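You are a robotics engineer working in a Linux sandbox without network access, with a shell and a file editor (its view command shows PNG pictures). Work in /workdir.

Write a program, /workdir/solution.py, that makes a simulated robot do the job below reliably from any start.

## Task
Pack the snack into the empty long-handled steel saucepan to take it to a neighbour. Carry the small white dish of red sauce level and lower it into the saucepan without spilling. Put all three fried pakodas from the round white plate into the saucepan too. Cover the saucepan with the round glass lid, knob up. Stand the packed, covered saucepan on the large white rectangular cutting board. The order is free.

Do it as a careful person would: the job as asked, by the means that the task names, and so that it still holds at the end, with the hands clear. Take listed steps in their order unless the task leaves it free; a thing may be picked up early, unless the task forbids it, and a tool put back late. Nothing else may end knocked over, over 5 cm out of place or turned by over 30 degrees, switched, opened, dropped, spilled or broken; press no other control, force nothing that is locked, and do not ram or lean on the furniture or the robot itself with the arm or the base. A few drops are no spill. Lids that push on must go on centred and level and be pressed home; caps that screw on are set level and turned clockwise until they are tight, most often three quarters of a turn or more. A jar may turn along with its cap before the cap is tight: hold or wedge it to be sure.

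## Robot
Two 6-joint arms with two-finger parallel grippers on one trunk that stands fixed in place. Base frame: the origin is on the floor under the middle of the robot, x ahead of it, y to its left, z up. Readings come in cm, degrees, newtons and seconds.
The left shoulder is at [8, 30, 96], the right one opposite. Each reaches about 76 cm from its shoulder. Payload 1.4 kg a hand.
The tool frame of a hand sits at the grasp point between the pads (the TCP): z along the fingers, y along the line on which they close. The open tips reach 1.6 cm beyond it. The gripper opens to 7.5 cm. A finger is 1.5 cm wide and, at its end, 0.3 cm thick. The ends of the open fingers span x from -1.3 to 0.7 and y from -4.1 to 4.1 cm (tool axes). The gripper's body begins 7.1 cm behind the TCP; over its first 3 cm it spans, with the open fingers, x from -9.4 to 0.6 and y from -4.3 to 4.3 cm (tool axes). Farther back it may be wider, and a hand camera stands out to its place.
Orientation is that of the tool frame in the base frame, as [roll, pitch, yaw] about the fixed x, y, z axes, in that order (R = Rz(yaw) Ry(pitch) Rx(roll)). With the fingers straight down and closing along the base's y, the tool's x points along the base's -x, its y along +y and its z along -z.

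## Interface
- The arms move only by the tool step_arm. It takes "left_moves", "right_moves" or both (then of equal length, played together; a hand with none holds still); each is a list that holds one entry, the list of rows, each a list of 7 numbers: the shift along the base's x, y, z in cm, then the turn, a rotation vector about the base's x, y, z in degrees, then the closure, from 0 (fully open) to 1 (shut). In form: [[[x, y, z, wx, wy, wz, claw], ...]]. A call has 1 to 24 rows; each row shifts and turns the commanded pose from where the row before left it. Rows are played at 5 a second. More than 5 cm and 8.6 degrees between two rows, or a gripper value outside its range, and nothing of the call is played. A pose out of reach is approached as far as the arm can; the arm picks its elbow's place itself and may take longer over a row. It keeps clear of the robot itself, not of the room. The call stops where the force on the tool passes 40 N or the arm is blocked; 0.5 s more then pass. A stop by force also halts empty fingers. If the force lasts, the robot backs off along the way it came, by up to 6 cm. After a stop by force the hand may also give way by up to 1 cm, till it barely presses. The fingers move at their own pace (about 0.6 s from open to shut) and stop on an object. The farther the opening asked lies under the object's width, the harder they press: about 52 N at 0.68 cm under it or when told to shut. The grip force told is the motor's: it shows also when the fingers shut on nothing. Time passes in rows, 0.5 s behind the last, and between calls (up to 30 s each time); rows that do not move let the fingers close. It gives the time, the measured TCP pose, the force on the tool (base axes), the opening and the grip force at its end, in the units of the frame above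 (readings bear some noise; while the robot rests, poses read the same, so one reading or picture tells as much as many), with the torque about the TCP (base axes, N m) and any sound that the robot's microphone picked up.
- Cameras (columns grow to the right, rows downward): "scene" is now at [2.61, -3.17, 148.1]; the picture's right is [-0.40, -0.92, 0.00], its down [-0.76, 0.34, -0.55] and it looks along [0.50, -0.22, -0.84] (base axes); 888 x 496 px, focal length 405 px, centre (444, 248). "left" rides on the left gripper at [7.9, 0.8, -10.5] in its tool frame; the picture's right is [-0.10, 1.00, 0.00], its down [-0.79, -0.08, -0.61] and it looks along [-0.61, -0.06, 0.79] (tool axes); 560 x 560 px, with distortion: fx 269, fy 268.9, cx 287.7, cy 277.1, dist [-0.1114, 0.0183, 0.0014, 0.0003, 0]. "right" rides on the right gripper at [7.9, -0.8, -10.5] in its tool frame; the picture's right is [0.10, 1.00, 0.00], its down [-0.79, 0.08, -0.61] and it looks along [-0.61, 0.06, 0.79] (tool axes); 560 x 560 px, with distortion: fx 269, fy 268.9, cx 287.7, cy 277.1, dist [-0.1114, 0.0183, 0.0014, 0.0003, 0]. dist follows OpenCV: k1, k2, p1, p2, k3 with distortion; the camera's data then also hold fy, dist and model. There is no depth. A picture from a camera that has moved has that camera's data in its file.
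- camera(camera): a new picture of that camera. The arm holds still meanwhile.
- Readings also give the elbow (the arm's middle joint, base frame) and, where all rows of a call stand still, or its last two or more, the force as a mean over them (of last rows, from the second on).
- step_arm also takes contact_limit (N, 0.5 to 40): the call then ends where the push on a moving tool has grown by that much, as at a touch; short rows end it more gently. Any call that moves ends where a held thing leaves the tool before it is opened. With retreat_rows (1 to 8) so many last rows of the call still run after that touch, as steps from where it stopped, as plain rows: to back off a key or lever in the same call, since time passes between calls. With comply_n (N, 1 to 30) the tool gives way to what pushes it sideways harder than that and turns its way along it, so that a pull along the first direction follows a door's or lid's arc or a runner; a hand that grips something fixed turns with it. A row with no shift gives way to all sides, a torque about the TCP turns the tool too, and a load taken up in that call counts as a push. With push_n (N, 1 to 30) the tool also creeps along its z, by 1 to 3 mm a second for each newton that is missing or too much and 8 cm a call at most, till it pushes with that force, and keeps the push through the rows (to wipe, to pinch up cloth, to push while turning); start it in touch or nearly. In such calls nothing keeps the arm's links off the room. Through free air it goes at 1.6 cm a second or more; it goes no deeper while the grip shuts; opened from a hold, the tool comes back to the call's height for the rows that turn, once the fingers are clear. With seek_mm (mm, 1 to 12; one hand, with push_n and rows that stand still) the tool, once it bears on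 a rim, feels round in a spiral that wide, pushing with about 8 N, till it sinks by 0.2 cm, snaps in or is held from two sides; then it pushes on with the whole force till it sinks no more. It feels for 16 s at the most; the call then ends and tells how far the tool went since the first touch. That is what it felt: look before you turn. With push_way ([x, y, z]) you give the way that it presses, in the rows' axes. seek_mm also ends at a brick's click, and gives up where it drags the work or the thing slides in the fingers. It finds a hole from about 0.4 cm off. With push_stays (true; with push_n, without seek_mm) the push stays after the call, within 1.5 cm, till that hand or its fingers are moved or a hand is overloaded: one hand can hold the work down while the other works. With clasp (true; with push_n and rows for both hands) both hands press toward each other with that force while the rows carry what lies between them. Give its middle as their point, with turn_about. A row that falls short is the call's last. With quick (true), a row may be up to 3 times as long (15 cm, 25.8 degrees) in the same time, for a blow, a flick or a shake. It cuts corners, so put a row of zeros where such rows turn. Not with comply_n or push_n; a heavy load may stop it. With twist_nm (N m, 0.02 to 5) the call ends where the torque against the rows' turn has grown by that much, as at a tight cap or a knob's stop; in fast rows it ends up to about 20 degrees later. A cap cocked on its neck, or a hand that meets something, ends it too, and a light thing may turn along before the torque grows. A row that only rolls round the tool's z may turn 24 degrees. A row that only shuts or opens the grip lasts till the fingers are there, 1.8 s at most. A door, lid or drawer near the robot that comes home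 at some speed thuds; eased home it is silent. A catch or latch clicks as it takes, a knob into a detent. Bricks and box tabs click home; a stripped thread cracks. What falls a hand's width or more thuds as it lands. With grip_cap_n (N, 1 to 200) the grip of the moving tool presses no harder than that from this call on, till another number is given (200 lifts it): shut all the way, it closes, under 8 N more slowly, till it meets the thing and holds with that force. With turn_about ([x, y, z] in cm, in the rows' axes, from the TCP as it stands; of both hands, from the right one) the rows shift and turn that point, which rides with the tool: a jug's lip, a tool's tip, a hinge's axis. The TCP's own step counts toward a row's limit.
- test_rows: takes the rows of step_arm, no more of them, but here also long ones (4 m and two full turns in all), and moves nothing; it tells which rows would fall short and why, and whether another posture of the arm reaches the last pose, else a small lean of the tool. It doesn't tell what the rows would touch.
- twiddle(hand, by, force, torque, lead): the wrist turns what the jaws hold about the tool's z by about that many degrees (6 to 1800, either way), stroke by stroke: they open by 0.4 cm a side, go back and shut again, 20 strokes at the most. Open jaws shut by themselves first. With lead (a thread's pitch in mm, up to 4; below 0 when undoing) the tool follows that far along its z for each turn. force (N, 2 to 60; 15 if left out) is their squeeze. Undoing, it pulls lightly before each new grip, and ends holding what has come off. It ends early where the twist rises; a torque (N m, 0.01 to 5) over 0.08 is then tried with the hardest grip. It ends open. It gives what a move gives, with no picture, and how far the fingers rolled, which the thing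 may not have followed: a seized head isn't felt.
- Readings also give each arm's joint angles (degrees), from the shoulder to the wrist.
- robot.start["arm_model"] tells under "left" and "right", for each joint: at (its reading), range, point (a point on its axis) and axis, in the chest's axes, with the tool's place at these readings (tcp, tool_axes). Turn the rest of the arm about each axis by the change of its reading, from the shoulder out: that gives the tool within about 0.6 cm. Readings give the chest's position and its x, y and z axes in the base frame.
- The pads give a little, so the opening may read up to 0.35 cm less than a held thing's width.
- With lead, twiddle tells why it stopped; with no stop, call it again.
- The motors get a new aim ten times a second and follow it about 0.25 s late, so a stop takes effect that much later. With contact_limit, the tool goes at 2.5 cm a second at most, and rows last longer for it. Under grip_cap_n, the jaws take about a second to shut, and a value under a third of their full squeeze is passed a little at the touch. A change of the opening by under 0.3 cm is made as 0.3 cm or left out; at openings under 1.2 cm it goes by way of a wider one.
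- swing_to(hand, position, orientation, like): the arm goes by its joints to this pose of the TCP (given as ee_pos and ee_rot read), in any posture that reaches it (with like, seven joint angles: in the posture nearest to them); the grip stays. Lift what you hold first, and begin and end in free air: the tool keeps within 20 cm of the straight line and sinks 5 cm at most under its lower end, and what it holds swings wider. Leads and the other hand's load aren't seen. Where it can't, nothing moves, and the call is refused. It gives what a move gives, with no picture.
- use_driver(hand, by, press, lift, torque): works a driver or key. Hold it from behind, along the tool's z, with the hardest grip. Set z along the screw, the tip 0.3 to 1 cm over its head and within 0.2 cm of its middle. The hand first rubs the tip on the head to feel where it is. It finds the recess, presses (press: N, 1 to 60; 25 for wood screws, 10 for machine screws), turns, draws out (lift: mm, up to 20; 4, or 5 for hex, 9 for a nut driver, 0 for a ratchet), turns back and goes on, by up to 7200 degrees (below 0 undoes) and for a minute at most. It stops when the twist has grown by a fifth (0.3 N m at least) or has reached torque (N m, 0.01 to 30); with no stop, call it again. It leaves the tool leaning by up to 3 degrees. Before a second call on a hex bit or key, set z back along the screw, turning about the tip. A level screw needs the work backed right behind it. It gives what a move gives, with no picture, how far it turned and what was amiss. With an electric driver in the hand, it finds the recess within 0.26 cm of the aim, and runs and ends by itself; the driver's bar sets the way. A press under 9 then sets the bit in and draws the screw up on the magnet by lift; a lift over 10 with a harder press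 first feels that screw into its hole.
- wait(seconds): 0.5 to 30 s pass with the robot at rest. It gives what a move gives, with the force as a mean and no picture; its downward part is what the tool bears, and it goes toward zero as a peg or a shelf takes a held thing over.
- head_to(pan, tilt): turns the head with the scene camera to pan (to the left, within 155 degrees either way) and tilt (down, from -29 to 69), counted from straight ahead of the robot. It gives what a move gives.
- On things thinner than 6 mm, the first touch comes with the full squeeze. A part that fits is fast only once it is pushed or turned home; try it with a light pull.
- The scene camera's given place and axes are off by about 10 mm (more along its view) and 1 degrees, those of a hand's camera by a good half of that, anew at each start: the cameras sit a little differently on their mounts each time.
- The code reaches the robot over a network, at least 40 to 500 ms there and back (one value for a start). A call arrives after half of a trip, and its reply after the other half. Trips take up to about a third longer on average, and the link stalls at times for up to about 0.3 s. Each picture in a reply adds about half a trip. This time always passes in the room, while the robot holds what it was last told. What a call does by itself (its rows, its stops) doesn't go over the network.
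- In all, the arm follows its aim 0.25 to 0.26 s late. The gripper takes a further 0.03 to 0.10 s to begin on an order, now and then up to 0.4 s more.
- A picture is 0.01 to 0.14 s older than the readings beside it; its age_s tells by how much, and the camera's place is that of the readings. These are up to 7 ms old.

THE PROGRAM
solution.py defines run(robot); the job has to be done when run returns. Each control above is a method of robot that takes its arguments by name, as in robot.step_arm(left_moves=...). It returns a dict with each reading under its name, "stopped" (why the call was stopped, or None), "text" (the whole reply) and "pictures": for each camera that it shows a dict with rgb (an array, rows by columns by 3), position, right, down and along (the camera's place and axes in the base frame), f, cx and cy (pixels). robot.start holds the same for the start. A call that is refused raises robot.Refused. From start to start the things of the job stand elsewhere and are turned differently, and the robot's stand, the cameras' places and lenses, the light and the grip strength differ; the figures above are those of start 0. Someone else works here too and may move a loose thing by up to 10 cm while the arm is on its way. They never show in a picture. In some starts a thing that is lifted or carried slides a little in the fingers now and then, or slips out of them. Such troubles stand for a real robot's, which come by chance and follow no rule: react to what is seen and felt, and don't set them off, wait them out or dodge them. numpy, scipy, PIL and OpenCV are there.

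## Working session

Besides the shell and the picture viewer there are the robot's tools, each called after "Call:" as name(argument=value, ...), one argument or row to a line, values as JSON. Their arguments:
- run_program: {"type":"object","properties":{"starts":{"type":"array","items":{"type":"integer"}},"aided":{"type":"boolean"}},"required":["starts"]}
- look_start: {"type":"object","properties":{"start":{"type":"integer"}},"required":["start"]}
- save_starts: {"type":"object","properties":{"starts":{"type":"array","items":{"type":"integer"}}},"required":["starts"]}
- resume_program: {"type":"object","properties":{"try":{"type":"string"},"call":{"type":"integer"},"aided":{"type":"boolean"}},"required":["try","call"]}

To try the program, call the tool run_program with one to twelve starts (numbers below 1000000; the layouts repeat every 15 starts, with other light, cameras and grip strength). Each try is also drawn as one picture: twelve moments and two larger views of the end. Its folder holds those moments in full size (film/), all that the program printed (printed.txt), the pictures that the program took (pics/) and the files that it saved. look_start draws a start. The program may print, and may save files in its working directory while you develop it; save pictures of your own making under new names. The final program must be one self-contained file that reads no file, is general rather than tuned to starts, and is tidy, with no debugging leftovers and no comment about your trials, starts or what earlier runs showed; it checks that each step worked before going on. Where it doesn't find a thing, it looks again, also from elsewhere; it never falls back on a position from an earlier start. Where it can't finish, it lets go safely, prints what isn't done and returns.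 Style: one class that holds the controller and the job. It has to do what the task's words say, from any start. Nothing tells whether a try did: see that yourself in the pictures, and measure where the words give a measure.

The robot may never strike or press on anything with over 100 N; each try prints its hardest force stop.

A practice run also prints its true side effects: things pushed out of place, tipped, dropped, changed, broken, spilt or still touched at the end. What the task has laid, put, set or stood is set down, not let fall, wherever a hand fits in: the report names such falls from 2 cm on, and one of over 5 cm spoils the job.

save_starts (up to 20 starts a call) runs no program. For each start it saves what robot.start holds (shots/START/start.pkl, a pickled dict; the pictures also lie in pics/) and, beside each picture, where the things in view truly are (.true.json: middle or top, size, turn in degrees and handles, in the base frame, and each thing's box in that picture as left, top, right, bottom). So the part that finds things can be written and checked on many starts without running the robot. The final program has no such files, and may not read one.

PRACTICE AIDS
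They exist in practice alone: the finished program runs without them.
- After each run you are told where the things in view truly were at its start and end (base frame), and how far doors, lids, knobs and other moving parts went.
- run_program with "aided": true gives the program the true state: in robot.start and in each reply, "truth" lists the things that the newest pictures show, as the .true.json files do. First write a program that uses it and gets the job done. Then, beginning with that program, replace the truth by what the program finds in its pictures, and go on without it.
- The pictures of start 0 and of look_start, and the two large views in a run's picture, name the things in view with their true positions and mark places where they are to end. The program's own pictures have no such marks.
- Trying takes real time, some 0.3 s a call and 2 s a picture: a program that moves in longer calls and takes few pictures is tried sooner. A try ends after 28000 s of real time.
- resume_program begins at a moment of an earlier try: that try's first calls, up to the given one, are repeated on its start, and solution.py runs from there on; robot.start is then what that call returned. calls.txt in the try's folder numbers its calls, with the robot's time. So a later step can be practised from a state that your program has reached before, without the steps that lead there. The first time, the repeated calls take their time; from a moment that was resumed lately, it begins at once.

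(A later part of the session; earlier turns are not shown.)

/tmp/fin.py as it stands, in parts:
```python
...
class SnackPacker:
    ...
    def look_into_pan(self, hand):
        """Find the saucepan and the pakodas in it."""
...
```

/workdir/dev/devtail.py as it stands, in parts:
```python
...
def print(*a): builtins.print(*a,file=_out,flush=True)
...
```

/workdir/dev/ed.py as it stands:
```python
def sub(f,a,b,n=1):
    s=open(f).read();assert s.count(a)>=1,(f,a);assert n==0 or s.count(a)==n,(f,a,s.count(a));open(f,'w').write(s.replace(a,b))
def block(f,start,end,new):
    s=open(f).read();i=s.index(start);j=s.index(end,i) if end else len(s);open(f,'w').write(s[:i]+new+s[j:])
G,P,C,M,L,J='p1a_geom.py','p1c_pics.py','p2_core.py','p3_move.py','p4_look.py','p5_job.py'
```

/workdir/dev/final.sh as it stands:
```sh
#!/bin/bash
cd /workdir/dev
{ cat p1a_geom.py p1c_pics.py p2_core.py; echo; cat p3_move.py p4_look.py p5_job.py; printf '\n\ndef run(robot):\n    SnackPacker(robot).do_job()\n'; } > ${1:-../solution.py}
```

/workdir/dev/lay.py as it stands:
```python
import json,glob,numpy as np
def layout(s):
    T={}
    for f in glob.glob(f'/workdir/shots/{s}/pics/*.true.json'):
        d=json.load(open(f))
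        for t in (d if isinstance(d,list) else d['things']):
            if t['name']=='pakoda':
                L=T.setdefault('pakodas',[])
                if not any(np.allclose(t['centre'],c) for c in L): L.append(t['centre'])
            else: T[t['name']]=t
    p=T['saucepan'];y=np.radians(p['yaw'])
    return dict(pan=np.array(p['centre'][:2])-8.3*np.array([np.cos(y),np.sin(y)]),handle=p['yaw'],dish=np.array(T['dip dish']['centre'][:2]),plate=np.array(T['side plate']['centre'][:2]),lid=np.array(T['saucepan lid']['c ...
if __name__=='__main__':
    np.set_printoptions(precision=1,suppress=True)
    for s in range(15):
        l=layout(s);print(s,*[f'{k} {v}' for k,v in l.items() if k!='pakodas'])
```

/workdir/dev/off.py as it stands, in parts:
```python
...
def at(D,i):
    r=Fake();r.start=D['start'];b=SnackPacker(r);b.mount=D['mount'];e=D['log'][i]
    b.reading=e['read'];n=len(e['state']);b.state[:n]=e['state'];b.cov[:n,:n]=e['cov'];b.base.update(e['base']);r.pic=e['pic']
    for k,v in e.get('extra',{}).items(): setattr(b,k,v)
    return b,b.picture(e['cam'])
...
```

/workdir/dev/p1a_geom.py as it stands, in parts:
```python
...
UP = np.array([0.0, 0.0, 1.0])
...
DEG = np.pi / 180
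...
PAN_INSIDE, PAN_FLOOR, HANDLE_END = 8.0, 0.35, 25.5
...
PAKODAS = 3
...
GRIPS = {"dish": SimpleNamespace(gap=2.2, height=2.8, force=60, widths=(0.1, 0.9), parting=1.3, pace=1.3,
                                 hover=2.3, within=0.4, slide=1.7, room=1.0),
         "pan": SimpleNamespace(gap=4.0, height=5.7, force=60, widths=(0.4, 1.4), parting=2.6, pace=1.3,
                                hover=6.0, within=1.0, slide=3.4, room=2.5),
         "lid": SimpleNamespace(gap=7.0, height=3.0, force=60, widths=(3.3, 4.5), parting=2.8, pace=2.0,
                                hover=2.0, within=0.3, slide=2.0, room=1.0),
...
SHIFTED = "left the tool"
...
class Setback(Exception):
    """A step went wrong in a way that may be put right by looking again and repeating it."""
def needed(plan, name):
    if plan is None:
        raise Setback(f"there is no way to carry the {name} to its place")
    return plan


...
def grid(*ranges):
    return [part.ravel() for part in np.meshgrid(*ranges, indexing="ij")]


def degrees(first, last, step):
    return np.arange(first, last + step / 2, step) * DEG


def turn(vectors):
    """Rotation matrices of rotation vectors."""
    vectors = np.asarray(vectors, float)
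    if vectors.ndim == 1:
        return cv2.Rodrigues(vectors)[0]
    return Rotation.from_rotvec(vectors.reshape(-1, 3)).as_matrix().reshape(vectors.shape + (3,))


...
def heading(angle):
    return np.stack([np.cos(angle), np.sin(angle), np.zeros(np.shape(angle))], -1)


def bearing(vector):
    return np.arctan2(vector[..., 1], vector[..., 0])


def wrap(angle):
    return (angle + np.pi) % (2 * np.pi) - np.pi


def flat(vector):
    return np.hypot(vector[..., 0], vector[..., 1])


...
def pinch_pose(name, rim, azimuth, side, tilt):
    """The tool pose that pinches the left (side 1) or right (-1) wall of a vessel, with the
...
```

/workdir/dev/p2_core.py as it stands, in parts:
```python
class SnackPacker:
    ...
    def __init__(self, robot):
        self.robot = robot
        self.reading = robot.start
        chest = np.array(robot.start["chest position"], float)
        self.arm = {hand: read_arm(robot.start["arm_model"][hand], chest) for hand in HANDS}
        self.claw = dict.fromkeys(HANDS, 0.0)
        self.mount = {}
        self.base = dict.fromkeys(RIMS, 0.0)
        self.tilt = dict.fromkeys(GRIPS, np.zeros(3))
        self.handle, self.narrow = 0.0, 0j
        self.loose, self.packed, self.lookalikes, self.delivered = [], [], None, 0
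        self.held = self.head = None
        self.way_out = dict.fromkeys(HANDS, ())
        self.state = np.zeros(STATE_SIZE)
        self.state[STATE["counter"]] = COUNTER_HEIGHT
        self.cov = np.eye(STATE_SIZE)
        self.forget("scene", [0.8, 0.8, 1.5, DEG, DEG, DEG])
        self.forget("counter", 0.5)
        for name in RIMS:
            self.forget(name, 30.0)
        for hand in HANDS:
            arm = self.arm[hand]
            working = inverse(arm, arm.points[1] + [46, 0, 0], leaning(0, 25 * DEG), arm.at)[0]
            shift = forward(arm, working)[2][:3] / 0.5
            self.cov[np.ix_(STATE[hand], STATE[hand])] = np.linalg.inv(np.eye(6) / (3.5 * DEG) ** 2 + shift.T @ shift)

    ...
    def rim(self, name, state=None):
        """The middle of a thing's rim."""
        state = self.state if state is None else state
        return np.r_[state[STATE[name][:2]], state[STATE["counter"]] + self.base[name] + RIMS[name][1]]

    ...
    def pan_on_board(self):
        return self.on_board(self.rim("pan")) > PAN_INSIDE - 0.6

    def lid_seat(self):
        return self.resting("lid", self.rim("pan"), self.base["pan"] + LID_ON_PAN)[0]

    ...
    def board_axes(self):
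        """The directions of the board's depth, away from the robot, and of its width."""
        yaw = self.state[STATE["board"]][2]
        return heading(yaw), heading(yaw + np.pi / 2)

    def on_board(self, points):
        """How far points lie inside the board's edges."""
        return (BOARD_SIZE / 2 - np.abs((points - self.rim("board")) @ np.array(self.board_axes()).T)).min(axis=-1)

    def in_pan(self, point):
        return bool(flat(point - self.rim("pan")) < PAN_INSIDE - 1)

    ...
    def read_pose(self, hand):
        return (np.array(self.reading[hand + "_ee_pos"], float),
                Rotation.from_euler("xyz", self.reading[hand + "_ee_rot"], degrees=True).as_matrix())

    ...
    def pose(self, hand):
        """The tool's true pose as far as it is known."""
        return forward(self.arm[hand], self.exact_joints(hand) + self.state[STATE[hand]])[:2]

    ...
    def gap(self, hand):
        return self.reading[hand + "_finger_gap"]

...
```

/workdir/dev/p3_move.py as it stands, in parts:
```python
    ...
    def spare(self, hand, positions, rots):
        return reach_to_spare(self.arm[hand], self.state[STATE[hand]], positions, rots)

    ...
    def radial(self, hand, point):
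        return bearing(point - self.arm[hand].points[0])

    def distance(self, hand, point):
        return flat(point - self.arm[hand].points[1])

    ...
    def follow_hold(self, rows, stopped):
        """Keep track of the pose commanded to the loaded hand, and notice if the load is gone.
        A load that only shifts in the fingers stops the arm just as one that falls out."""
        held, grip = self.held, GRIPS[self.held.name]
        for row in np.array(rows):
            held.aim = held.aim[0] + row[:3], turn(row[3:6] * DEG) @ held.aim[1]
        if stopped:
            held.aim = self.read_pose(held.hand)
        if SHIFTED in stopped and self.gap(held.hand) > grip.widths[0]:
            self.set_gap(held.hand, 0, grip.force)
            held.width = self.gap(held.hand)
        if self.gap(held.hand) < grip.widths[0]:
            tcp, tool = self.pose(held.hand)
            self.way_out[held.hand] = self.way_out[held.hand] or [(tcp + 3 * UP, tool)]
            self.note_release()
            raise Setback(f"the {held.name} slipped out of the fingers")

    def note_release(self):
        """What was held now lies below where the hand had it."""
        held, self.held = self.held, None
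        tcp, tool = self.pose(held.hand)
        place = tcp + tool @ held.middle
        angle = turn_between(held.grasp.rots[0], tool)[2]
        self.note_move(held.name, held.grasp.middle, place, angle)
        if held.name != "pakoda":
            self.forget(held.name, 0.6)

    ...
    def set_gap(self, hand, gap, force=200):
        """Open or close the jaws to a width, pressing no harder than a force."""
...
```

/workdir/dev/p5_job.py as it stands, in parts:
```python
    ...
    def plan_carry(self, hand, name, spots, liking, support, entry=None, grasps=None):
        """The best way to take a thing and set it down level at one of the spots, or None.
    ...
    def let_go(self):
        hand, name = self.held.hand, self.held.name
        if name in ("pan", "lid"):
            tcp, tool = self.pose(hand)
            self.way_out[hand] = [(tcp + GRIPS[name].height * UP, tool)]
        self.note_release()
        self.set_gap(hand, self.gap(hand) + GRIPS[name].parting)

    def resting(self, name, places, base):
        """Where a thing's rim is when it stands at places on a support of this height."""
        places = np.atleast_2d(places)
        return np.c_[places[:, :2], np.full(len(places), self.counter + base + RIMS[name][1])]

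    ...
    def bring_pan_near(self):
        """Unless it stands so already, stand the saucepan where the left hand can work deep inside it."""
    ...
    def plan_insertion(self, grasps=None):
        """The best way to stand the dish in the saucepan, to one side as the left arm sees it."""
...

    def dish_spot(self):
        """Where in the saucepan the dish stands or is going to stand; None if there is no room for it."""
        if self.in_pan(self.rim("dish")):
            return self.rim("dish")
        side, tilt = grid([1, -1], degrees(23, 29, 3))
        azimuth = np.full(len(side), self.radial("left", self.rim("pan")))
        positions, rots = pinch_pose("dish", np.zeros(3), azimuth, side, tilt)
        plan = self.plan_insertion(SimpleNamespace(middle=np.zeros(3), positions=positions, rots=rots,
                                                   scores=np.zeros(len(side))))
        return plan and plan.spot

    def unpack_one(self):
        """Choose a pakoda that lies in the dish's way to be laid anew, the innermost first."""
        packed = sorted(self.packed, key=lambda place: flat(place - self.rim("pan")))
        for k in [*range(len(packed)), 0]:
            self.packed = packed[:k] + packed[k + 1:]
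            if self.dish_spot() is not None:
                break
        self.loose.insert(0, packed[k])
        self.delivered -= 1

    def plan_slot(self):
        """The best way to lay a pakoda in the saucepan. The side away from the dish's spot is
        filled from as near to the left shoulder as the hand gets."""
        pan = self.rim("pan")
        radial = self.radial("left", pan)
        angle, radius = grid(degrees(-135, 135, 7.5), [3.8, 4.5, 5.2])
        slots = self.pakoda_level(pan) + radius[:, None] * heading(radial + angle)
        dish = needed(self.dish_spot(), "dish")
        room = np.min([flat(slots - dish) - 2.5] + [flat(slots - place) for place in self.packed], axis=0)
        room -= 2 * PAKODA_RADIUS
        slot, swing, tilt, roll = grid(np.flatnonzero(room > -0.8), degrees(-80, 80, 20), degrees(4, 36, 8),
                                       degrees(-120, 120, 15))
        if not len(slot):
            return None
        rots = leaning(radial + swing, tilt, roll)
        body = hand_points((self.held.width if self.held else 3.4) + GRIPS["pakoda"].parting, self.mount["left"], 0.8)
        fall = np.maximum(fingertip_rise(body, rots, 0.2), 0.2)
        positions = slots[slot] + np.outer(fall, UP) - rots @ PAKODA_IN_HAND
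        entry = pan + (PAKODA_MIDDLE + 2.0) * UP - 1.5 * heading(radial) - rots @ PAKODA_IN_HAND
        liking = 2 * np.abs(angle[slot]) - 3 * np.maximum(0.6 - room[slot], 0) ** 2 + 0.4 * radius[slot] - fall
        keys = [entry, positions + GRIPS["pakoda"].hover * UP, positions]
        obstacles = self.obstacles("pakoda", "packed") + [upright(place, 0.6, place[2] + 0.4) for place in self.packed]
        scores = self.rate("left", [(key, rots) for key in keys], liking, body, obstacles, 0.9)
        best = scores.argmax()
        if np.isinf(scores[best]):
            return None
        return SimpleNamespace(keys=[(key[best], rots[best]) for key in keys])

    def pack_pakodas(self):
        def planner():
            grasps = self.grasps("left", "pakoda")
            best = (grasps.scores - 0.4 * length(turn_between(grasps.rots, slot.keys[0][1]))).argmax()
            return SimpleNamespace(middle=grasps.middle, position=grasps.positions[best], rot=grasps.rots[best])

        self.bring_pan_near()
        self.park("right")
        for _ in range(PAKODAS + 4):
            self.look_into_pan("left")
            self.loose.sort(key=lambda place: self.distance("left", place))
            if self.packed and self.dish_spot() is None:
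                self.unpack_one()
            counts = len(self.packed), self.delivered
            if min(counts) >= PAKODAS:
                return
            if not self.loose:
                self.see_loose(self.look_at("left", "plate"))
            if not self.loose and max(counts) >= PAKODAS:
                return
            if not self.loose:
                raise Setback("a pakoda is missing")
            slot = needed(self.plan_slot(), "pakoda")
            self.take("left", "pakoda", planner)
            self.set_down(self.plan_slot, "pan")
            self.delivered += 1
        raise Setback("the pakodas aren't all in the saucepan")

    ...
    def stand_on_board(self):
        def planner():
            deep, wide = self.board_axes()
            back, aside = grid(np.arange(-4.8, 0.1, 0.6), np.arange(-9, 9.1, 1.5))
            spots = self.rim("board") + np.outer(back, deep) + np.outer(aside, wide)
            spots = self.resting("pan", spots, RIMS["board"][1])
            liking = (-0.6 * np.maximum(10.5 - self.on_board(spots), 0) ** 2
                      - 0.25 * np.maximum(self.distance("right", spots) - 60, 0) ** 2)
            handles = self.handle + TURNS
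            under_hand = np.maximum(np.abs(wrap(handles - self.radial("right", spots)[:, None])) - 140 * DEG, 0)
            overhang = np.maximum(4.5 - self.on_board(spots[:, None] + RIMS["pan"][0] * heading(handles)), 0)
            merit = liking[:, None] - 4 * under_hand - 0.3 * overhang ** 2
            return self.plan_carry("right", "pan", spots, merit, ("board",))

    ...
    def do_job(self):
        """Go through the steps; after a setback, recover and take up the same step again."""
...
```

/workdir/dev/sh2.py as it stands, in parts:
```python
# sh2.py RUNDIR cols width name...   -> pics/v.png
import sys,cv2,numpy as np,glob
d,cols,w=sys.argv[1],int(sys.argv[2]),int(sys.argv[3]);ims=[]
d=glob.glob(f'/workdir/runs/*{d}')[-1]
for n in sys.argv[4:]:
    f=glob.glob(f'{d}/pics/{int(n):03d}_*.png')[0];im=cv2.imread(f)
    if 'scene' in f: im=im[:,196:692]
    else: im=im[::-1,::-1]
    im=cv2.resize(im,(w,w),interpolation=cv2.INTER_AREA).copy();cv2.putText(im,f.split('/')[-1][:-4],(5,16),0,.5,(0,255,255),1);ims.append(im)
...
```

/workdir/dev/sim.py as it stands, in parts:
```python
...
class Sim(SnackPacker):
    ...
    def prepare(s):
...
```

```bash
cd /workdir/dev; cat > e.py <<'E'
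from ed import *
block(M,'        """Keep track of the pose commanded','    def note_release','''        """Keep track of the pose commanded to the loaded hand, and notice if the load is gone.
        A load that only shifts in the fingers stops the arm just as one that falls out. The saucepan
        never counts as gone: jaws that seem shut may still hold its thin rim."""
        held, grip = self.held, GRIPS[self.held.name]
        for row in np.array(rows):
            held.aim = held.aim[0] + row[:3], turn(row[3:6] * DEG) @ held.aim[1]
        if stopped:
            held.aim = self.read_pose(held.hand)
        if held.name == "pan":
            return
        if SHIFTED in stopped and self.gap(held.hand) > grip.widths[0]:
            self.set_gap(held.hand, 0, grip.force)
            held.width = self.gap(held.hand)
        if self.gap(held.hand) < grip.widths[0]:
            tcp, tool = self.pose(held.hand)
            self.way_out[held.hand] = self.way_out[held.hand] or [(tcp + 3 * UP, tool)]
            self.let_go()
            raise Setback(f"the {held.name} slipped out of the fingers")

''')
sub(G,'hover=6.0, within=1.0','hover=5.0, within=1.0')
sub(J,'''        plan = self.plan_insertion(SimpleNamespace(middle=np.zeros(3), positions=positions, rots=rots,
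                                                   scores=np.zeros(len(side))))
''','''        loose, self.loose = self.loose, []
        plan = self.plan_insertion(SimpleNamespace(middle=np.zeros(3), positions=positions, rots=rots,
                                                   scores=np.zeros(len(side))))
        self.loose = loose
''')
sub(J,'''        """Where in the saucepan the dish stands or is going to stand; None if there is no room for it."""''',
'''        """Where in the saucepan the dish stands or is going to stand; None if the pakodas packed so
        far leave no room for it."""''')
E
python e.py; cd ..; ls runs/028_start60/pics | grep png | sed -n '22,40p' | tr '\n' ' '; echo; ls runs/028_start66/pics | grep png | tr '\n' ' '; echo;  ls runs/028_start71/pics | grep png | tr '\n' ' '
```

```text
062_left.png 065_left.png 068_left.png 079_left.png 089_left.png 093_left.png 096_left.png 109_left.png 123_left.png 126_scene.png 128_left.png 131_scene.png 133_left.png 135_scene.png 137_left.png 139_scene.png 141_left.png 143_scene.png 145_left.png 
000_left.png 000_right.png 000_scene.png 004_left.png 005_right.png 007_left.png 008_right.png 010_left.png 011_right.png 014_left.png 015_right.png 018_scene.png 021_left.png 023_left.png 026_left.png 030_right.png 033_right.png 035_right.png 038_scene.png 041_right.png 044_right.png 059_left.png 062_left.png 065_left.png 077_left.png 087_left.png 090_left.png 094_left.png 105_left.png 119_left.png 121_left.png 124_left.png 133_left.png 144_left.png 146_left.png 151_left.png 159_left.png 165_left.png 170_left.png 186_scene.png 188_left.png 191_left.png 201_left.png 209_left.png 214_right.png 217_right.png 220_scene.png 227_right.png 228_right.png 230_right.png 232_right.png 235_scene.png 247_scene.png 256_right.png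 
000_left.png 000_right.png 000_scene.png 003_left.png 004_right.png 007_left.png 008_right.png 010_left.png 011_right.png 014_left.png 015_right.png 018_scene.png 021_left.png 023_left.png 026_left.png 030_right.png 033_right.png 035_right.png 038_scene.png 041_right.png 044_right.png 057_left.png 060_left.png 063_left.png 073_left.png 077_left.png 089_left.png 098_left.png 101_left.png 104_left.png 114_left.png 126_left.png 129_scene.png 131_left.png 133_scene.png 135_left.png 137_left.png 141_left.png 150_left.png 159_left.png 161_left.png 163_left.png 166_left.png 176_left.png 183_left.png 186_left.png 198_left.png 208_left.png 212_right.png 217_right.png 222_scene.png 229_right.png 230_right.png 232_right.png 234_right.png 237_scene.png 247_scene.png 255_right.png 
```

```bash
cd /workdir; python dev/sh2.py 028_start60 4 330 89 96 109 123 && cp pics/v.png pics/a.png; python dev/sh2.py 028_start66 4 330 119 159 165 170 && cp pics/v.png pics/b.png; python dev/sh2.py 028_start71 4 330 126 135 159 208 && python -c "
import cv2,numpy as np
cv2.imwrite('pics/v.png',np.vstack([cv2.imread(f'pics/{n}.png') for n in 'abv']))"
```

```text
(no output)
```

View /workdir/pics/v.png

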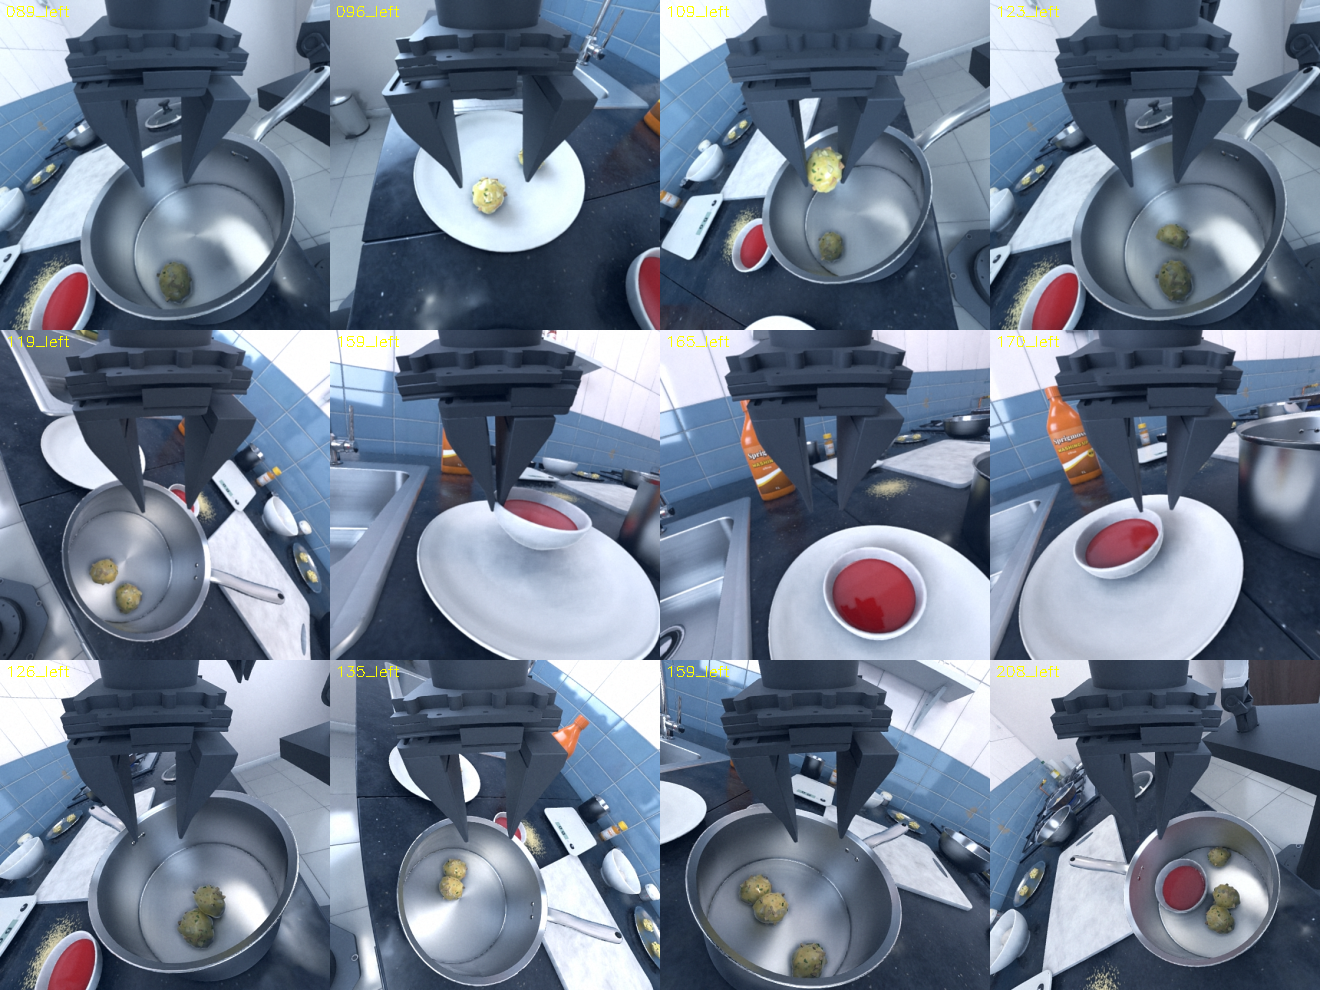

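```bash
cd /workdir/dev; cat > sim2.py <<'E'
import sys;ARGS=sys.argv[1:];__name__='x'
exec(open('sim.py').read())
class S2(Sim):
    def note_move(s,name,was,place,angle=0.0):
        if name=='pakoda':
            s.n+=1
            if s.n in s.bad:
                for _ in range(100):
                    place=s.rim('pan')+s.rng.uniform(0,s.spread)*heading(s.rng.uniform(0,7))
                    if all(flat(place-p)>3.2 for p in s.packed): break
                d=place-s.rim('pan');s.robot.log.append(f'ROLL{s.n} r{flat(d):.1f}@{wrap(bearing(d)-s.radial("left",s.rim("pan")))/DEG:.0f}')
        Sim.note_move(s,name,was,place,angle)
    def unpack_one(s): Sim.unpack_one(s);d=s.loose[0]-s.rim('pan');s.robot.log.append(f'UNPACK r{flat(d):.1f}@{wrap(bearing(d)-s.radial("left",s.rim("pan")))/DEG:.0f}')
    def stand_on_board(s): pass
    def cover(s): pass
for seed in eval(ARGS[0]):
    k=seed%15;l=lay.layout(k);b=S2(l);b.rng=np.random.default_rng(seed);b.n=0;b.bad=[(1,),(2,),(3,),(2,3),(1,2)][seed%5];b.spread=float(ARGS[1])
    try: b.do_job()
    except RuntimeError: pass
    except Exception: traceback.print_exc()
    print(seed,*[x.replace('\n  ','') for x in b.robot.log if not any(w in x for w in('PAN','rows','end'))],flush=True)
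E
(python sim2.py "range(0,10)" 2.5 > s1.txt 2>&1 & python sim2.py "range(20,30)" 6 > s2.txt 2>&1; wait); cat s1.txt s2.txt | sed 's/take th\([0-9]*\) close[-0-9]* ytilt[-0-9]* z\([0-9.]*\) sp[-0-9.]*/tk\1,\2/g; s/dish th[0-9]* sw[-0-9]* sp[-0-9.]* ->/D/g' | cut -c1-220
```

```text
The job is done.
0  tk4,89.5 ROLL1 r1.6@146 UNPACK r1.6@146  tk22,89.2  tk4,89.5  tk4,89.5  D [51.5 21.3] d44.3 room2.8 sp10.5 sc0.0  D r3.1@75 room0.6 sp1.4 sc-0.7
The job is done.
1  tk4,89.5  tk4,89.5 ROLL2 r1.3@62 UNPACK r1.3@62  tk28,89.7  tk10,89.8  D [51.5 16.3] d45.6 room2.7 sp10.8 sc0.0  D r3.1@-75 room0.6 sp1.1 sc-0.4
The job is done.
2  tk4,89.5  tk4,89.5  tk16,90.1 ROLL3 r0.7@151 UNPACK r0.7@151  tk28,89.7  D [56.5 26.3] d48.6 room2.7 sp10.5 sc0.0  D r3.1@-55 room0.5 sp1.3 sc-0.9
The job is done.
3  tk4,89.5  tk4,89.5 ROLL2 r0.2@135 UNPACK r0.2@135  tk28,89.2 ROLL3 r0.2@-146 UNPACK r0.2@-146  tk22,89.2  tk4,89.5  D [51.5 21.3] d44.3 room2.8 sp11.9 sc0.0  D r3.1@85 room0.5 sp0.9 sc-0.7
The job is done.
4  tk4,89.5 ROLL1 r2.4@-107  tk4,89.5 ROLL2 r2.4@80 UNPACK r2.4@-107  tk16,89.5  tk4,89.5  D [46.5 16.3] d40.8 room2.8 sp10.6 sc0.0  D r3.1@-75 room0.1 sp1.1 sc-3.0
The job is done.
5  tk4,89.5 ROLL1 r2.0@3 UNPACK r2.0@3  tk28,89.7  tk4,89.5  tk10,89.8  D [51.5 21.3] d44.3 room2.8 sp11.9 sc0.0  D r3.1@-55 room0.7 sp3.0 sc-0.8
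The job is done.
6  tk4,89.5  tk4,89.5 ROLL2 r1.3@-177 UNPACK r1.3@-177  tk22,89.2  tk4,89.5  D [46.5 16.3] d40.8 room2.8 sp10.6 sc0.0  D r3.1@55 room0.6 sp2.1 sc-0.7
The job is done.
7  tk4,89.5  tk4,89.5  tk10,89.8 ROLL3 r1.6@40 UNPACK r1.6@40  tk28,89.7  D [51.5 16.3] d45.6 room2.7 sp10.8 sc0.0  D r3.1@75 room0.6 sp0.7 sc-0.5
The job is done.
8  tk4,89.5  tk4,89.5 ROLL2 r0.8@73 UNPACK r0.8@73  tk28,89.2 ROLL3 r0.8@-6 UNPACK r0.8@-6  tk28,89.2  tk4,89.5  D [51.5 21.3] d44.3 room2.7 sp7.0 sc0.0  D r3.1@75 room0.6 sp1.3 sc-0.7
The job is done.
9  tk4,89.5 ROLL1 r2.2@153  tk4,89.5 ROLL2 r1.5@-11 UNPACK r1.5@-11  tk28,89.2  tk10,89.8  D [51.5 21.3] d44.3 room2.8 sp10.5 sc0.0  D r3.1@-15 room0.6 sp2.8 sc-1.2
The job is done.
20  tk4,89.5 ROLL1 r1.7@-136 UNPACK r1.7@-136  tk28,89.7  tk4,89.5  tk10,89.8  D [51.5 21.3] d44.3 room2.8 sp11.9 sc0.0  D r3.1@-85 room0.5 sp1.0 sc-0.8
The job is done.
21  tk4,89.5  tk4,89.5 ROLL2 r4.7@-72  tk4,89.5  D [46.5 16.3] d40.8 room2.8 sp10.6 sc0.0  D r3.1@75 room0.5 sp1.1 sc-0.9
The job is done.
22  tk4,89.5  tk4,89.5  tk10,89.8 ROLL3 r2.2@121 UNPACK r2.2@121  tk16,89.5  D [51.5 16.3] d45.6 room2.7 sp10.8 sc0.0  D r3.1@75 room0.6 sp0.7 sc-0.5
The job is done.
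23  tk4,89.5  tk4,89.5 ROLL2 r4.2@-65  tk4,89.5 ROLL3 r0.8@83 UNPACK r0.8@83  tk22,89.2  D [51.5 21.3] d44.3 room2.7 sp7.0 sc0.0  D r3.1@85 room0.3 sp1.3 sc-1.1
The job is done.
24  tk4,89.5 ROLL1 r2.0@-160  tk4,89.5 ROLL2 r5.2@72  tk10,89.8  D [51.5 21.3] d44.3 room2.8 sp10.5 sc0.0  D r3.1@5 room0.5 sp4.7 sc-2.3
The job is done.
25  tk4,89.5 ROLL1 r1.0@34 UNPACK r1.0@34  tk28,89.2  tk4,89.5  tk4,89.5  D [51.5 26.3] d43.6 room2.8 sp10.0 sc0.0  D r3.1@85 room0.5 sp0.8 sc-0.8
The job is done.
26  tk4,89.5  tk4,89.5 ROLL2 r2.9@125  tk4,89.5  D [51.5 31.3] d43.5 room2.9 sp8.7 sc0.0  D r3.1@-35 room-0.0 sp4.0 sc-3.3
The job is done.
27  tk4,89.5  tk4,89.5  tk10,89.8 ROLL3 r4.2@166  D [51.5 16.3] d45.6 room2.7 sp10.8 sc0.0  D r3.1@35 room0.4 sp4.2 sc-0.5
The job is done.
28  tk4,89.5  tk4,89.5 ROLL2 r5.1@32  tk4,89.5 ROLL3 r0.3@170 UNPACK r0.3@170  tk22,89.2  D [51.5 26.3] d43.6 room2.7 sp7.7 sc0.0  D r3.1@105 room0.2 sp0.5 sc-3.5
The job is done.
29  tk4,89.5 ROLL1 r0.3@-118 UNPACK r0.3@-118  tk28,89.2 ROLL2 r3.1@145  tk4,89.5  tk4,89.5  D [51.5 26.3] d43.6 room2.6 sp5.1 sc0.0  D r3.1@-45 room0.6 sp4.1 sc-0.8
```

```bash
cd /workdir/dev; cat > e.py <<'E'
from ed import *
block(J,'    def dish_spot(self):','    def plan_slot','''    def plan_room(self, packed):
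        """How the dish could go into the saucepan beside these pakodas: its spot and the score."""
        side, tilt = grid([1, -1], degrees(23, 29, 3))
        azimuth = np.full(len(side), self.radial("left", self.rim("pan")))
        positions, rots = pinch_pose("dish", np.zeros(3), azimuth, side, tilt)
        grasps = SimpleNamespace(middle=np.zeros(3), positions=positions, rots=rots, scores=np.zeros(len(side)))
        known, self.loose, self.packed = (self.loose, self.packed), [], packed
        plan = self.plan_insertion(grasps)
        self.loose, self.packed = known
        return plan or SimpleNamespace(spot=None, score=-np.inf)

    def dish_spot(self):
        """Where in the saucepan the dish stands or is going to stand."""
        if self.in_pan(self.rim("dish")):
            return self.rim("dish")
        spot = self.plan_room(self.packed).spot
        return needed(self.plan_room([]).spot if spot is None else spot, "dish")

    def unpack_one(self, fussy):
        """If the pakodas leave the dish no room or, when fussy, too little, choose the one that is
        most in its way to be laid anew."""
        score = self.plan_room(self.packed).score
        if score > (-2.5 if fussy else -np.inf):
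            return
        packed = sorted(self.packed, key=lambda place: flat(place - self.rim("pan")))
        scores = [self.plan_room(packed[:k] + packed[k + 1:]).score - 0.3 * k for k in range(len(packed))]
        if max(scores) >= score + 1.2:
            self.loose.insert(0, packed.pop(np.argmax(scores)))
            self.packed, self.delivered = packed, self.delivered - 1

''')
sub(J,'dish = needed(self.dish_spot(), "dish")\n','dish = self.dish_spot()\n')
sub(J,'''        for _ in range(PAKODAS + 4):
            self.look_into_pan("left")''','''        for count in range(PAKODAS + 4):
            self.look_into_pan("left")''')
sub(J,'''            if self.packed and self.dish_spot() is None:
                self.unpack_one()
''','''            if self.packed and not self.in_pan(self.rim("dish")):
                self.unpack_one(fussy=count < PAKODAS + 2)
''')
E
python e.py; sed -n '/def pack_pakodas/,/def stand_on_board/p' p5_job.py
```

```text
    def pack_pakodas(self):
        def planner():
            grasps = self.grasps("left", "pakoda")
            best = (grasps.scores - 0.4 * length(turn_between(grasps.rots, slot.keys[0][1]))).argmax()
            return SimpleNamespace(middle=grasps.middle, position=grasps.positions[best], rot=grasps.rots[best])

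        self.bring_pan_near()
        self.park("right")
        for count in range(PAKODAS + 4):
            self.look_into_pan("left")
            self.loose.sort(key=lambda place: self.distance("left", place))
            if self.packed and not self.in_pan(self.rim("dish")):
                self.unpack_one(fussy=count < PAKODAS + 2)
            counts = len(self.packed), self.delivered
            if min(counts) >= PAKODAS:
                return
            if not self.loose:
                self.see_loose(self.look_at("left", "plate"))
            if not self.loose and max(counts) >= PAKODAS:
                return
            if not self.loose:
                raise Setback("a pakoda is missing")
            slot = needed(self.plan_slot(), "pakoda")
            self.take("left", "pakoda", planner)
            self.set_down(self.plan_slot, "pan")
            self.delivered += 1
        raise Setback("the pakodas aren't all in the saucepan")

    def pack_dish(self):
        """Lower the dish into the saucepan. Where the hand can't take it steeply enough for that,
        the dish first goes onto the empty plate, which is nearer."""
        def to_plate():
            spots = self.resting("dish", self.rim("plate"), PLATE_FLOOR)
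            return self.plan_carry("left", "dish", spots, np.zeros((1, 1)), ("plate",))

        if not self.in_pan(self.rim("dish")):
            self.bring_pan_near()
            direct = self.plan_insertion()
            if (direct is None or direct.score < -2.5) and flat(self.rim("dish") - self.rim("plate")) > 4:
                self.take("left", "dish", to_plate)
                self.set_down(to_plate, "plate")
            self.take("left", "dish", self.plan_insertion)
            self.set_down(self.plan_insertion, "pan")
        seen = self.find(self.look_into_pan("left"), "dish") is not None
        if not seen:
            self.park("left")
            seen = self.sight_anywhere(self.picture("scene"), "dish")
        if not seen or not self.in_pan(self.rim("dish")):
            raise Setback("the dish doesn't show in the saucepan")

    def stand_on_board(self):
```

```bash
cd /workdir/dev; cat > e.py <<'E'
from ed import *
sub(J,'''            self.bring_pan_near()
            direct =''','''            self.pack_pakodas()
            direct =''')
sub(J,'''        """Lower the dish into the saucepan. Where the hand can't take it steeply enough for that,
        the dish first goes onto the empty plate, which is nearer."""''','''        """Make sure that the pakodas leave room, and lower the dish into the saucepan. Where the hand
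        can't take it steeply enough for that, the dish first goes onto the empty plate, which is nearer."""''')
sub('sim2.py','''def unpack_one(s): Sim.unpack_one(s);d=s.loose[0]-s.rim('pan');s.robot''','''def unpack_one(s,**k):
        n=len(s.packed);Sim.unpack_one(s,**k)
        if len(s.packed)<n: d=s.loose[0]-s.rim('pan');s.robot''')
E
python e.py; cat > sim3.py <<'E'
import sys;ARGS=sys.argv[1:];__name__='x'
exec(open('sim.py').read())
for k in eval(ARGS[0]):
  for e in (8.2,8.8,9.4,10):
    l=lay.layout(k);b=Sim(l);b.prepare();h='right'
    if k!=2: b.bring_pan_near()
    deep,wide=b.board_axes();aside=np.arange(-9,9.1,1.5)
    spots=b.resting('pan',b.rim('board')+(e-13)*deep+np.outer(aside,wide),1.1)
    pl=b.plan_carry(h,'pan',spots,-0.25*np.maximum(b.distance(h,spots)-60,0)[:,None]**2*0-0.3*np.maximum(10.5-b.on_board(spots),0)[:,None]**2*0,('board',))
    if pl is None: print(k,e,'none');continue
    R=pl.rot;print(k,e,'pan',pl.spot,'sc %.1f'%pl.score,'th %.0f'%(np.arccos(-R[2,2])/DEG),'sp',[round(float(b.spare(h,*x)),1) for x in pl.keys],end=' | ')
    sp=min(spots,key=lambda p:b.distance(h,p)+5*(b.on_board(p)<e-.1));b.note_move('pan',b.rim('pan'),sp)
    seat=b.lid_seat();radial=b.radial(h,seat)
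    pl=b.plan_carry(h,'lid',seat[None],np.zeros((1,1)),('pan','handle'),seat+4*UP-3*heading(radial)-10*heading(radial+np.pi/2))
    print('lid',sp,'d %.1f'%b.distance(h,sp),pl and ('sc %.1f'%pl.score,'th %.0f'%(np.arccos(-pl.rot[2,2])/DEG),[round(float(b.spare(h,*x)),1) for x in pl.keys]))
E
(python sim2.py "[4,26,28,24,3,8]" 6 > s1.txt 2>&1 & python sim3.py "[2]" ; wait);  cat s1.txt | sed 's/take th\([0-9]*\) close[-0-9]* ytilt[-0-9]* z\([0-9.]*\) sp[-0-9.]*/tk\1,\2/g; s/dish th[0-9]* sw[-0-9]* sp[-0-9.]* ->/D/g' | cut -c1-220
```

```text
2 8.2 pan [ 72.2  -29.1   97.65] sc -0.3 th 56 sp [1.5, 3.5] | lid [ 72.2  -29.1   97.65] d 64.2 ('sc -9.8', 'th 61', [0.7, -0.2, 0.7])
2 8.8 pan [ 72.8  -29.1   97.65] sc -0.3 th 56 sp [0.9, 2.9] | lid [ 72.8  -29.1   97.65] d 64.8 ('sc -11.8', 'th 61', [0.2, -0.7, 0.2])
2 9.4 pan [ 73.4  -29.1   97.65] sc -0.5 th 56 sp [0.4, 2.4] | lid [ 73.4  -29.1   97.65] d 65.4 ('sc -13.7', 'th 64', [0.9, -0.1, 0.8])
2 10 pan [ 74.   -29.1   97.65] sc -0.5 th 61 sp [1.8, 3.7] | lid [ 74.   -29.1   97.65] d 66.0 ('sc -15.5', 'th 64', [0.4, -0.6, 0.2])
The job is done.
4  tk4,89.5 ROLL1 r5.7@-107  tk4,89.5 ROLL2 r5.9@80  tk4,89.5  D r3.1@-35 room0.4 sp6.7 sc-1.8
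The job is done.
26  tk4,89.5  tk4,89.5 ROLL2 r2.9@125 UNPACK r2.9@125  tk10,89.2  tk4,89.5  D [51.5 31.3] d43.5 room2.9 sp8.7 sc0.0  D r3.1@65 room0.4 sp3.8 sc-1.1
TRAVEL [ 35.29   4.96 101.61] [47.45  9.14 -8.63 40.72] [40.8  -1.67 93.07] [50.08  4.47 -8.33 43.83] -0.4780641982021253 0.4560148728079332 0.021947599734483368 grasp
Setback: the left hand has no free way
28  tk4,89.5  tk4,89.5 ROLL2 r5.1@32 UNPACK r4.5@-120
The job is done.
24  tk4,89.5 ROLL1 r2.0@-160 UNPACK r2.0@-160  tk22,89.6 ROLL2 r3.4@-119  tk4,89.5  tk4,89.5  D [51.5 21.3] d44.3 room2.8 sp10.5 sc0.0  D r3.1@65 room0.6 sp1.5 sc-0.9
The job is done.
3  tk4,89.5  tk4,89.5 ROLL2 r0.5@135 UNPACK r0.5@135  tk28,89.2 ROLL3 r0.6@-146 UNPACK r0.6@-146  tk22,89.2  tk4,89.5  D [51.5 21.3] d44.3 room2.8 sp11.9 sc0.0  D r3.1@85 room0.5 sp0.9 sc-0.7
The job is done.
8  tk4,89.5  tk4,89.5 ROLL2 r2.0@73 UNPACK r2.0@73  tk22,89.6 ROLL3 r1.9@-6 UNPACK r1.9@-6  tk34,89.7  tk4,89.5  D [51.5 21.3] d44.3 room2.7 sp7.0 sc0.0  D r3.1@75 room0.6 sp1.3 sc-0.7
```

```bash
cd /workdir/dev; cat > e.py <<'E'
from ed import *
block(J,'    def unpack_one(self','    def plan_slot','''    def unpack_one(self):
        """If the pakodas leave the dish no room, choose the one that is most in its way to be laid anew.
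        Little room is improved on only a few times, and only by moving one that is easy to get at."""
        def outward(place):
            return flat(place - self.rim("pan"))

        score = self.plan_room(self.packed).score
        if score > (-2.5 if self.relaid < PAKODAS - 1 else -np.inf):
            return
        packed = sorted(self.packed, key=outward)
        scores = [self.plan_room(packed[:k] + packed[k + 1:]).score - 0.3 * outward(place)
                  for k, place in enumerate(packed) if np.isinf(score) or outward(place) < 3.6]
        if scores and max(scores) >= score + 0.5:
            self.loose.insert(0, packed.pop(np.argmax(scores)))
            self.packed, self.delivered, self.relaid = packed, self.delivered - 1, self.relaid + 1

''')
sub(J,'for count in range(PAKODAS + 4):','for _ in range(PAKODAS + 4):')
sub(J,'self.unpack_one(fussy=count < PAKODAS + 2)','self.unpack_one()')
sub(C,'        self.loose, self.packed, self.lookalikes, self.delivered = [], [], None, 0\n','        self.loose, self.packed, self.lookalikes = [], [], None\n        self.delivered = self.relaid = 0\n')
sub(C,'> PAN_INSIDE - 0.6','> PAN_INSIDE - 1')
sub(J,'''            liking = (-0.6 * np.maximum(10.5 - self.on_board(spots), 0) ** 2
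''','''            inside = self.on_board(spots)
            liking = (-0.6 * np.maximum(10.5 - inside, 0) ** 2 - 3 * np.maximum(8.8 - inside, 0)
''')
E
python e.py; (python sim2.py "[26,28,33,38,41,47]" 6 > s1.txt 2>&1 & python sim.py "[2,11,12,4,6,9]" | grep -E "PAN|Setback|Error|lid|line" | cut -c1-120; wait);  cat s1.txt | sed 's/take th\([0-9]*\) close[-0-9]* ytilt[-0-9]* z\([0-9.]*\) sp[-0-9.]*/tk\1,\2/g; s/dish th[0-9]* sw[-0-9]* sp[-0-9.]* ->/D/g' | cut -c1-220
```

```text
   PAN [50.1  2.8] -> [ 72.8 -26.1] turn0 sc-8.0 rows24 max2.7/4.6 way63 end0.0 
   lid th61 sw0 sp4.7 -> r0.0@-3 room3.5 sp-0.8 sc-3.8
   PAN [47.  5.] -> [47.  5.] turn-40 sc-0.1 rows24 max1.9/3.4 way26 end0.0 
   PAN [47.  5.] -> [ 69.  -21.1] turn-32 sc-1.0 rows24 max2.6/4.5 way61 end0.0 
   lid th61 sw0 sp1.6 -> r0.0@-8 room3.5 sp1.5 sc-0.0
   PAN [44.7 -8.3] -> [44.7 -3. ] turn8 sc-1.1 rows24 max1.0/1.7 way24 end0.0 
   PAN [44.7 -3. ] -> [ 69.  -30.1] turn-72 sc-0.5 rows24 max2.8/4.8 way57 end0.0 
   lid th61 sw0 sp1.8 -> r0.0@0 room3.5 sp1.8 sc0.0
   PAN [ 42. -10.] -> [39.1 -6. ] turn-56 sc-0.3 rows24 max2.3/4.0 way29 end0.0 
   PAN [39.1 -6. ] -> [ 64.6 -36.1] turn-16 sc-0.0 rows24 max2.8/4.8 way65 end0.0 
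   lid th61 sw-40 sp0.9 -> r0.0@6 room3.5 sp1.3 sc-0.0
   PAN [ 42. -10.] -> [41.2 -5. ] turn-56 sc-0.3 rows24 max2.3/4.0 way28 end0.0 
   PAN [41.2 -5. ] -> [ 64.6 -36.1] turn-16 sc-0.0 rows24 max2.7/4.7 way65 end0.0 
   lid th61 sw0 sp1.4 -> r0.0@6 room3.5 sp3.8 sc0.0
   PAN [46.5 -8.9] -> [45.1  0. ] turn24 sc-0.3 rows24 max1.3/2.3 way28 end0.0 
   PAN [45.1 -0. ] -> [ 69.  -29.6] turn32 sc-0.5 rows24 max2.6/4.6 way61 end0.0 
   lid th61 sw-30 sp1.0 -> r0.0@-0 room3.5 sp1.5 sc-0.0
The job is done.
26  tk4,89.5  tk4,89.5 ROLL2 r2.9@125 UNPACK r2.9@125  tk10,89.2  tk4,89.5  D [51.5 31.3] d43.5 room2.9 sp8.7 sc0.0  D r3.1@65 room0.4 sp3.8 sc-1.1
The job is done.
28  tk4,89.5  tk4,89.5 ROLL2 r5.1@32  tk4,89.5 ROLL3 r0.3@170 UNPACK r0.3@170  tk22,89.2  D [51.5 26.3] d43.6 room2.7 sp7.7 sc0.0  D r3.1@105 room0.2 sp0.5 sc-3.5
The job is done.
33  tk4,89.5  tk4,89.5 ROLL2 r5.4@142  tk4,89.5 ROLL3 r3.5@-176  D [51.5 21.3] d44.3 room2.8 sp11.9 sc0.0  D r3.1@5 room0.6 sp3.6 sc-0.4
The job is done.
38  tk4,89.5  tk4,89.5 ROLL2 r2.9@138 UNPACK r2.9@138  tk10,89.2 ROLL3 r4.3@-68  tk4,89.5  D [51.5 21.3] d44.3 room2.7 sp7.0 sc0.0  D r3.1@85 room0.3 sp1.4 sc-0.8
The job is done.
41  tk4,89.5  tk4,89.5 ROLL2 r5.7@-21  tk4,89.5  D [51.5 31.3] d43.5 room2.9 sp8.7 sc0.0  D r3.1@75 room0.7 sp1.6 sc-0.2
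The job is done.
47  tk4,89.5  tk4,89.5  tk16,90.1 ROLL3 r4.5@-26 UNPACK r4.5@-26  tk22,90.1  D [56.5 26.3] d48.6 room2.7 sp10.5 sc0.0  D r3.1@-55 room0.5 sp1.3 sc-0.9
```

```bash
cd /workdir/dev; ./final.sh; cd ..; wc -l solution.py; awk 'length>120' solution.py | head; python -m py_compile solution.py && echo ok; python -m pyflakes solution.py 2>/dev/null | head
```

```text
1826 solution.py
ok
```

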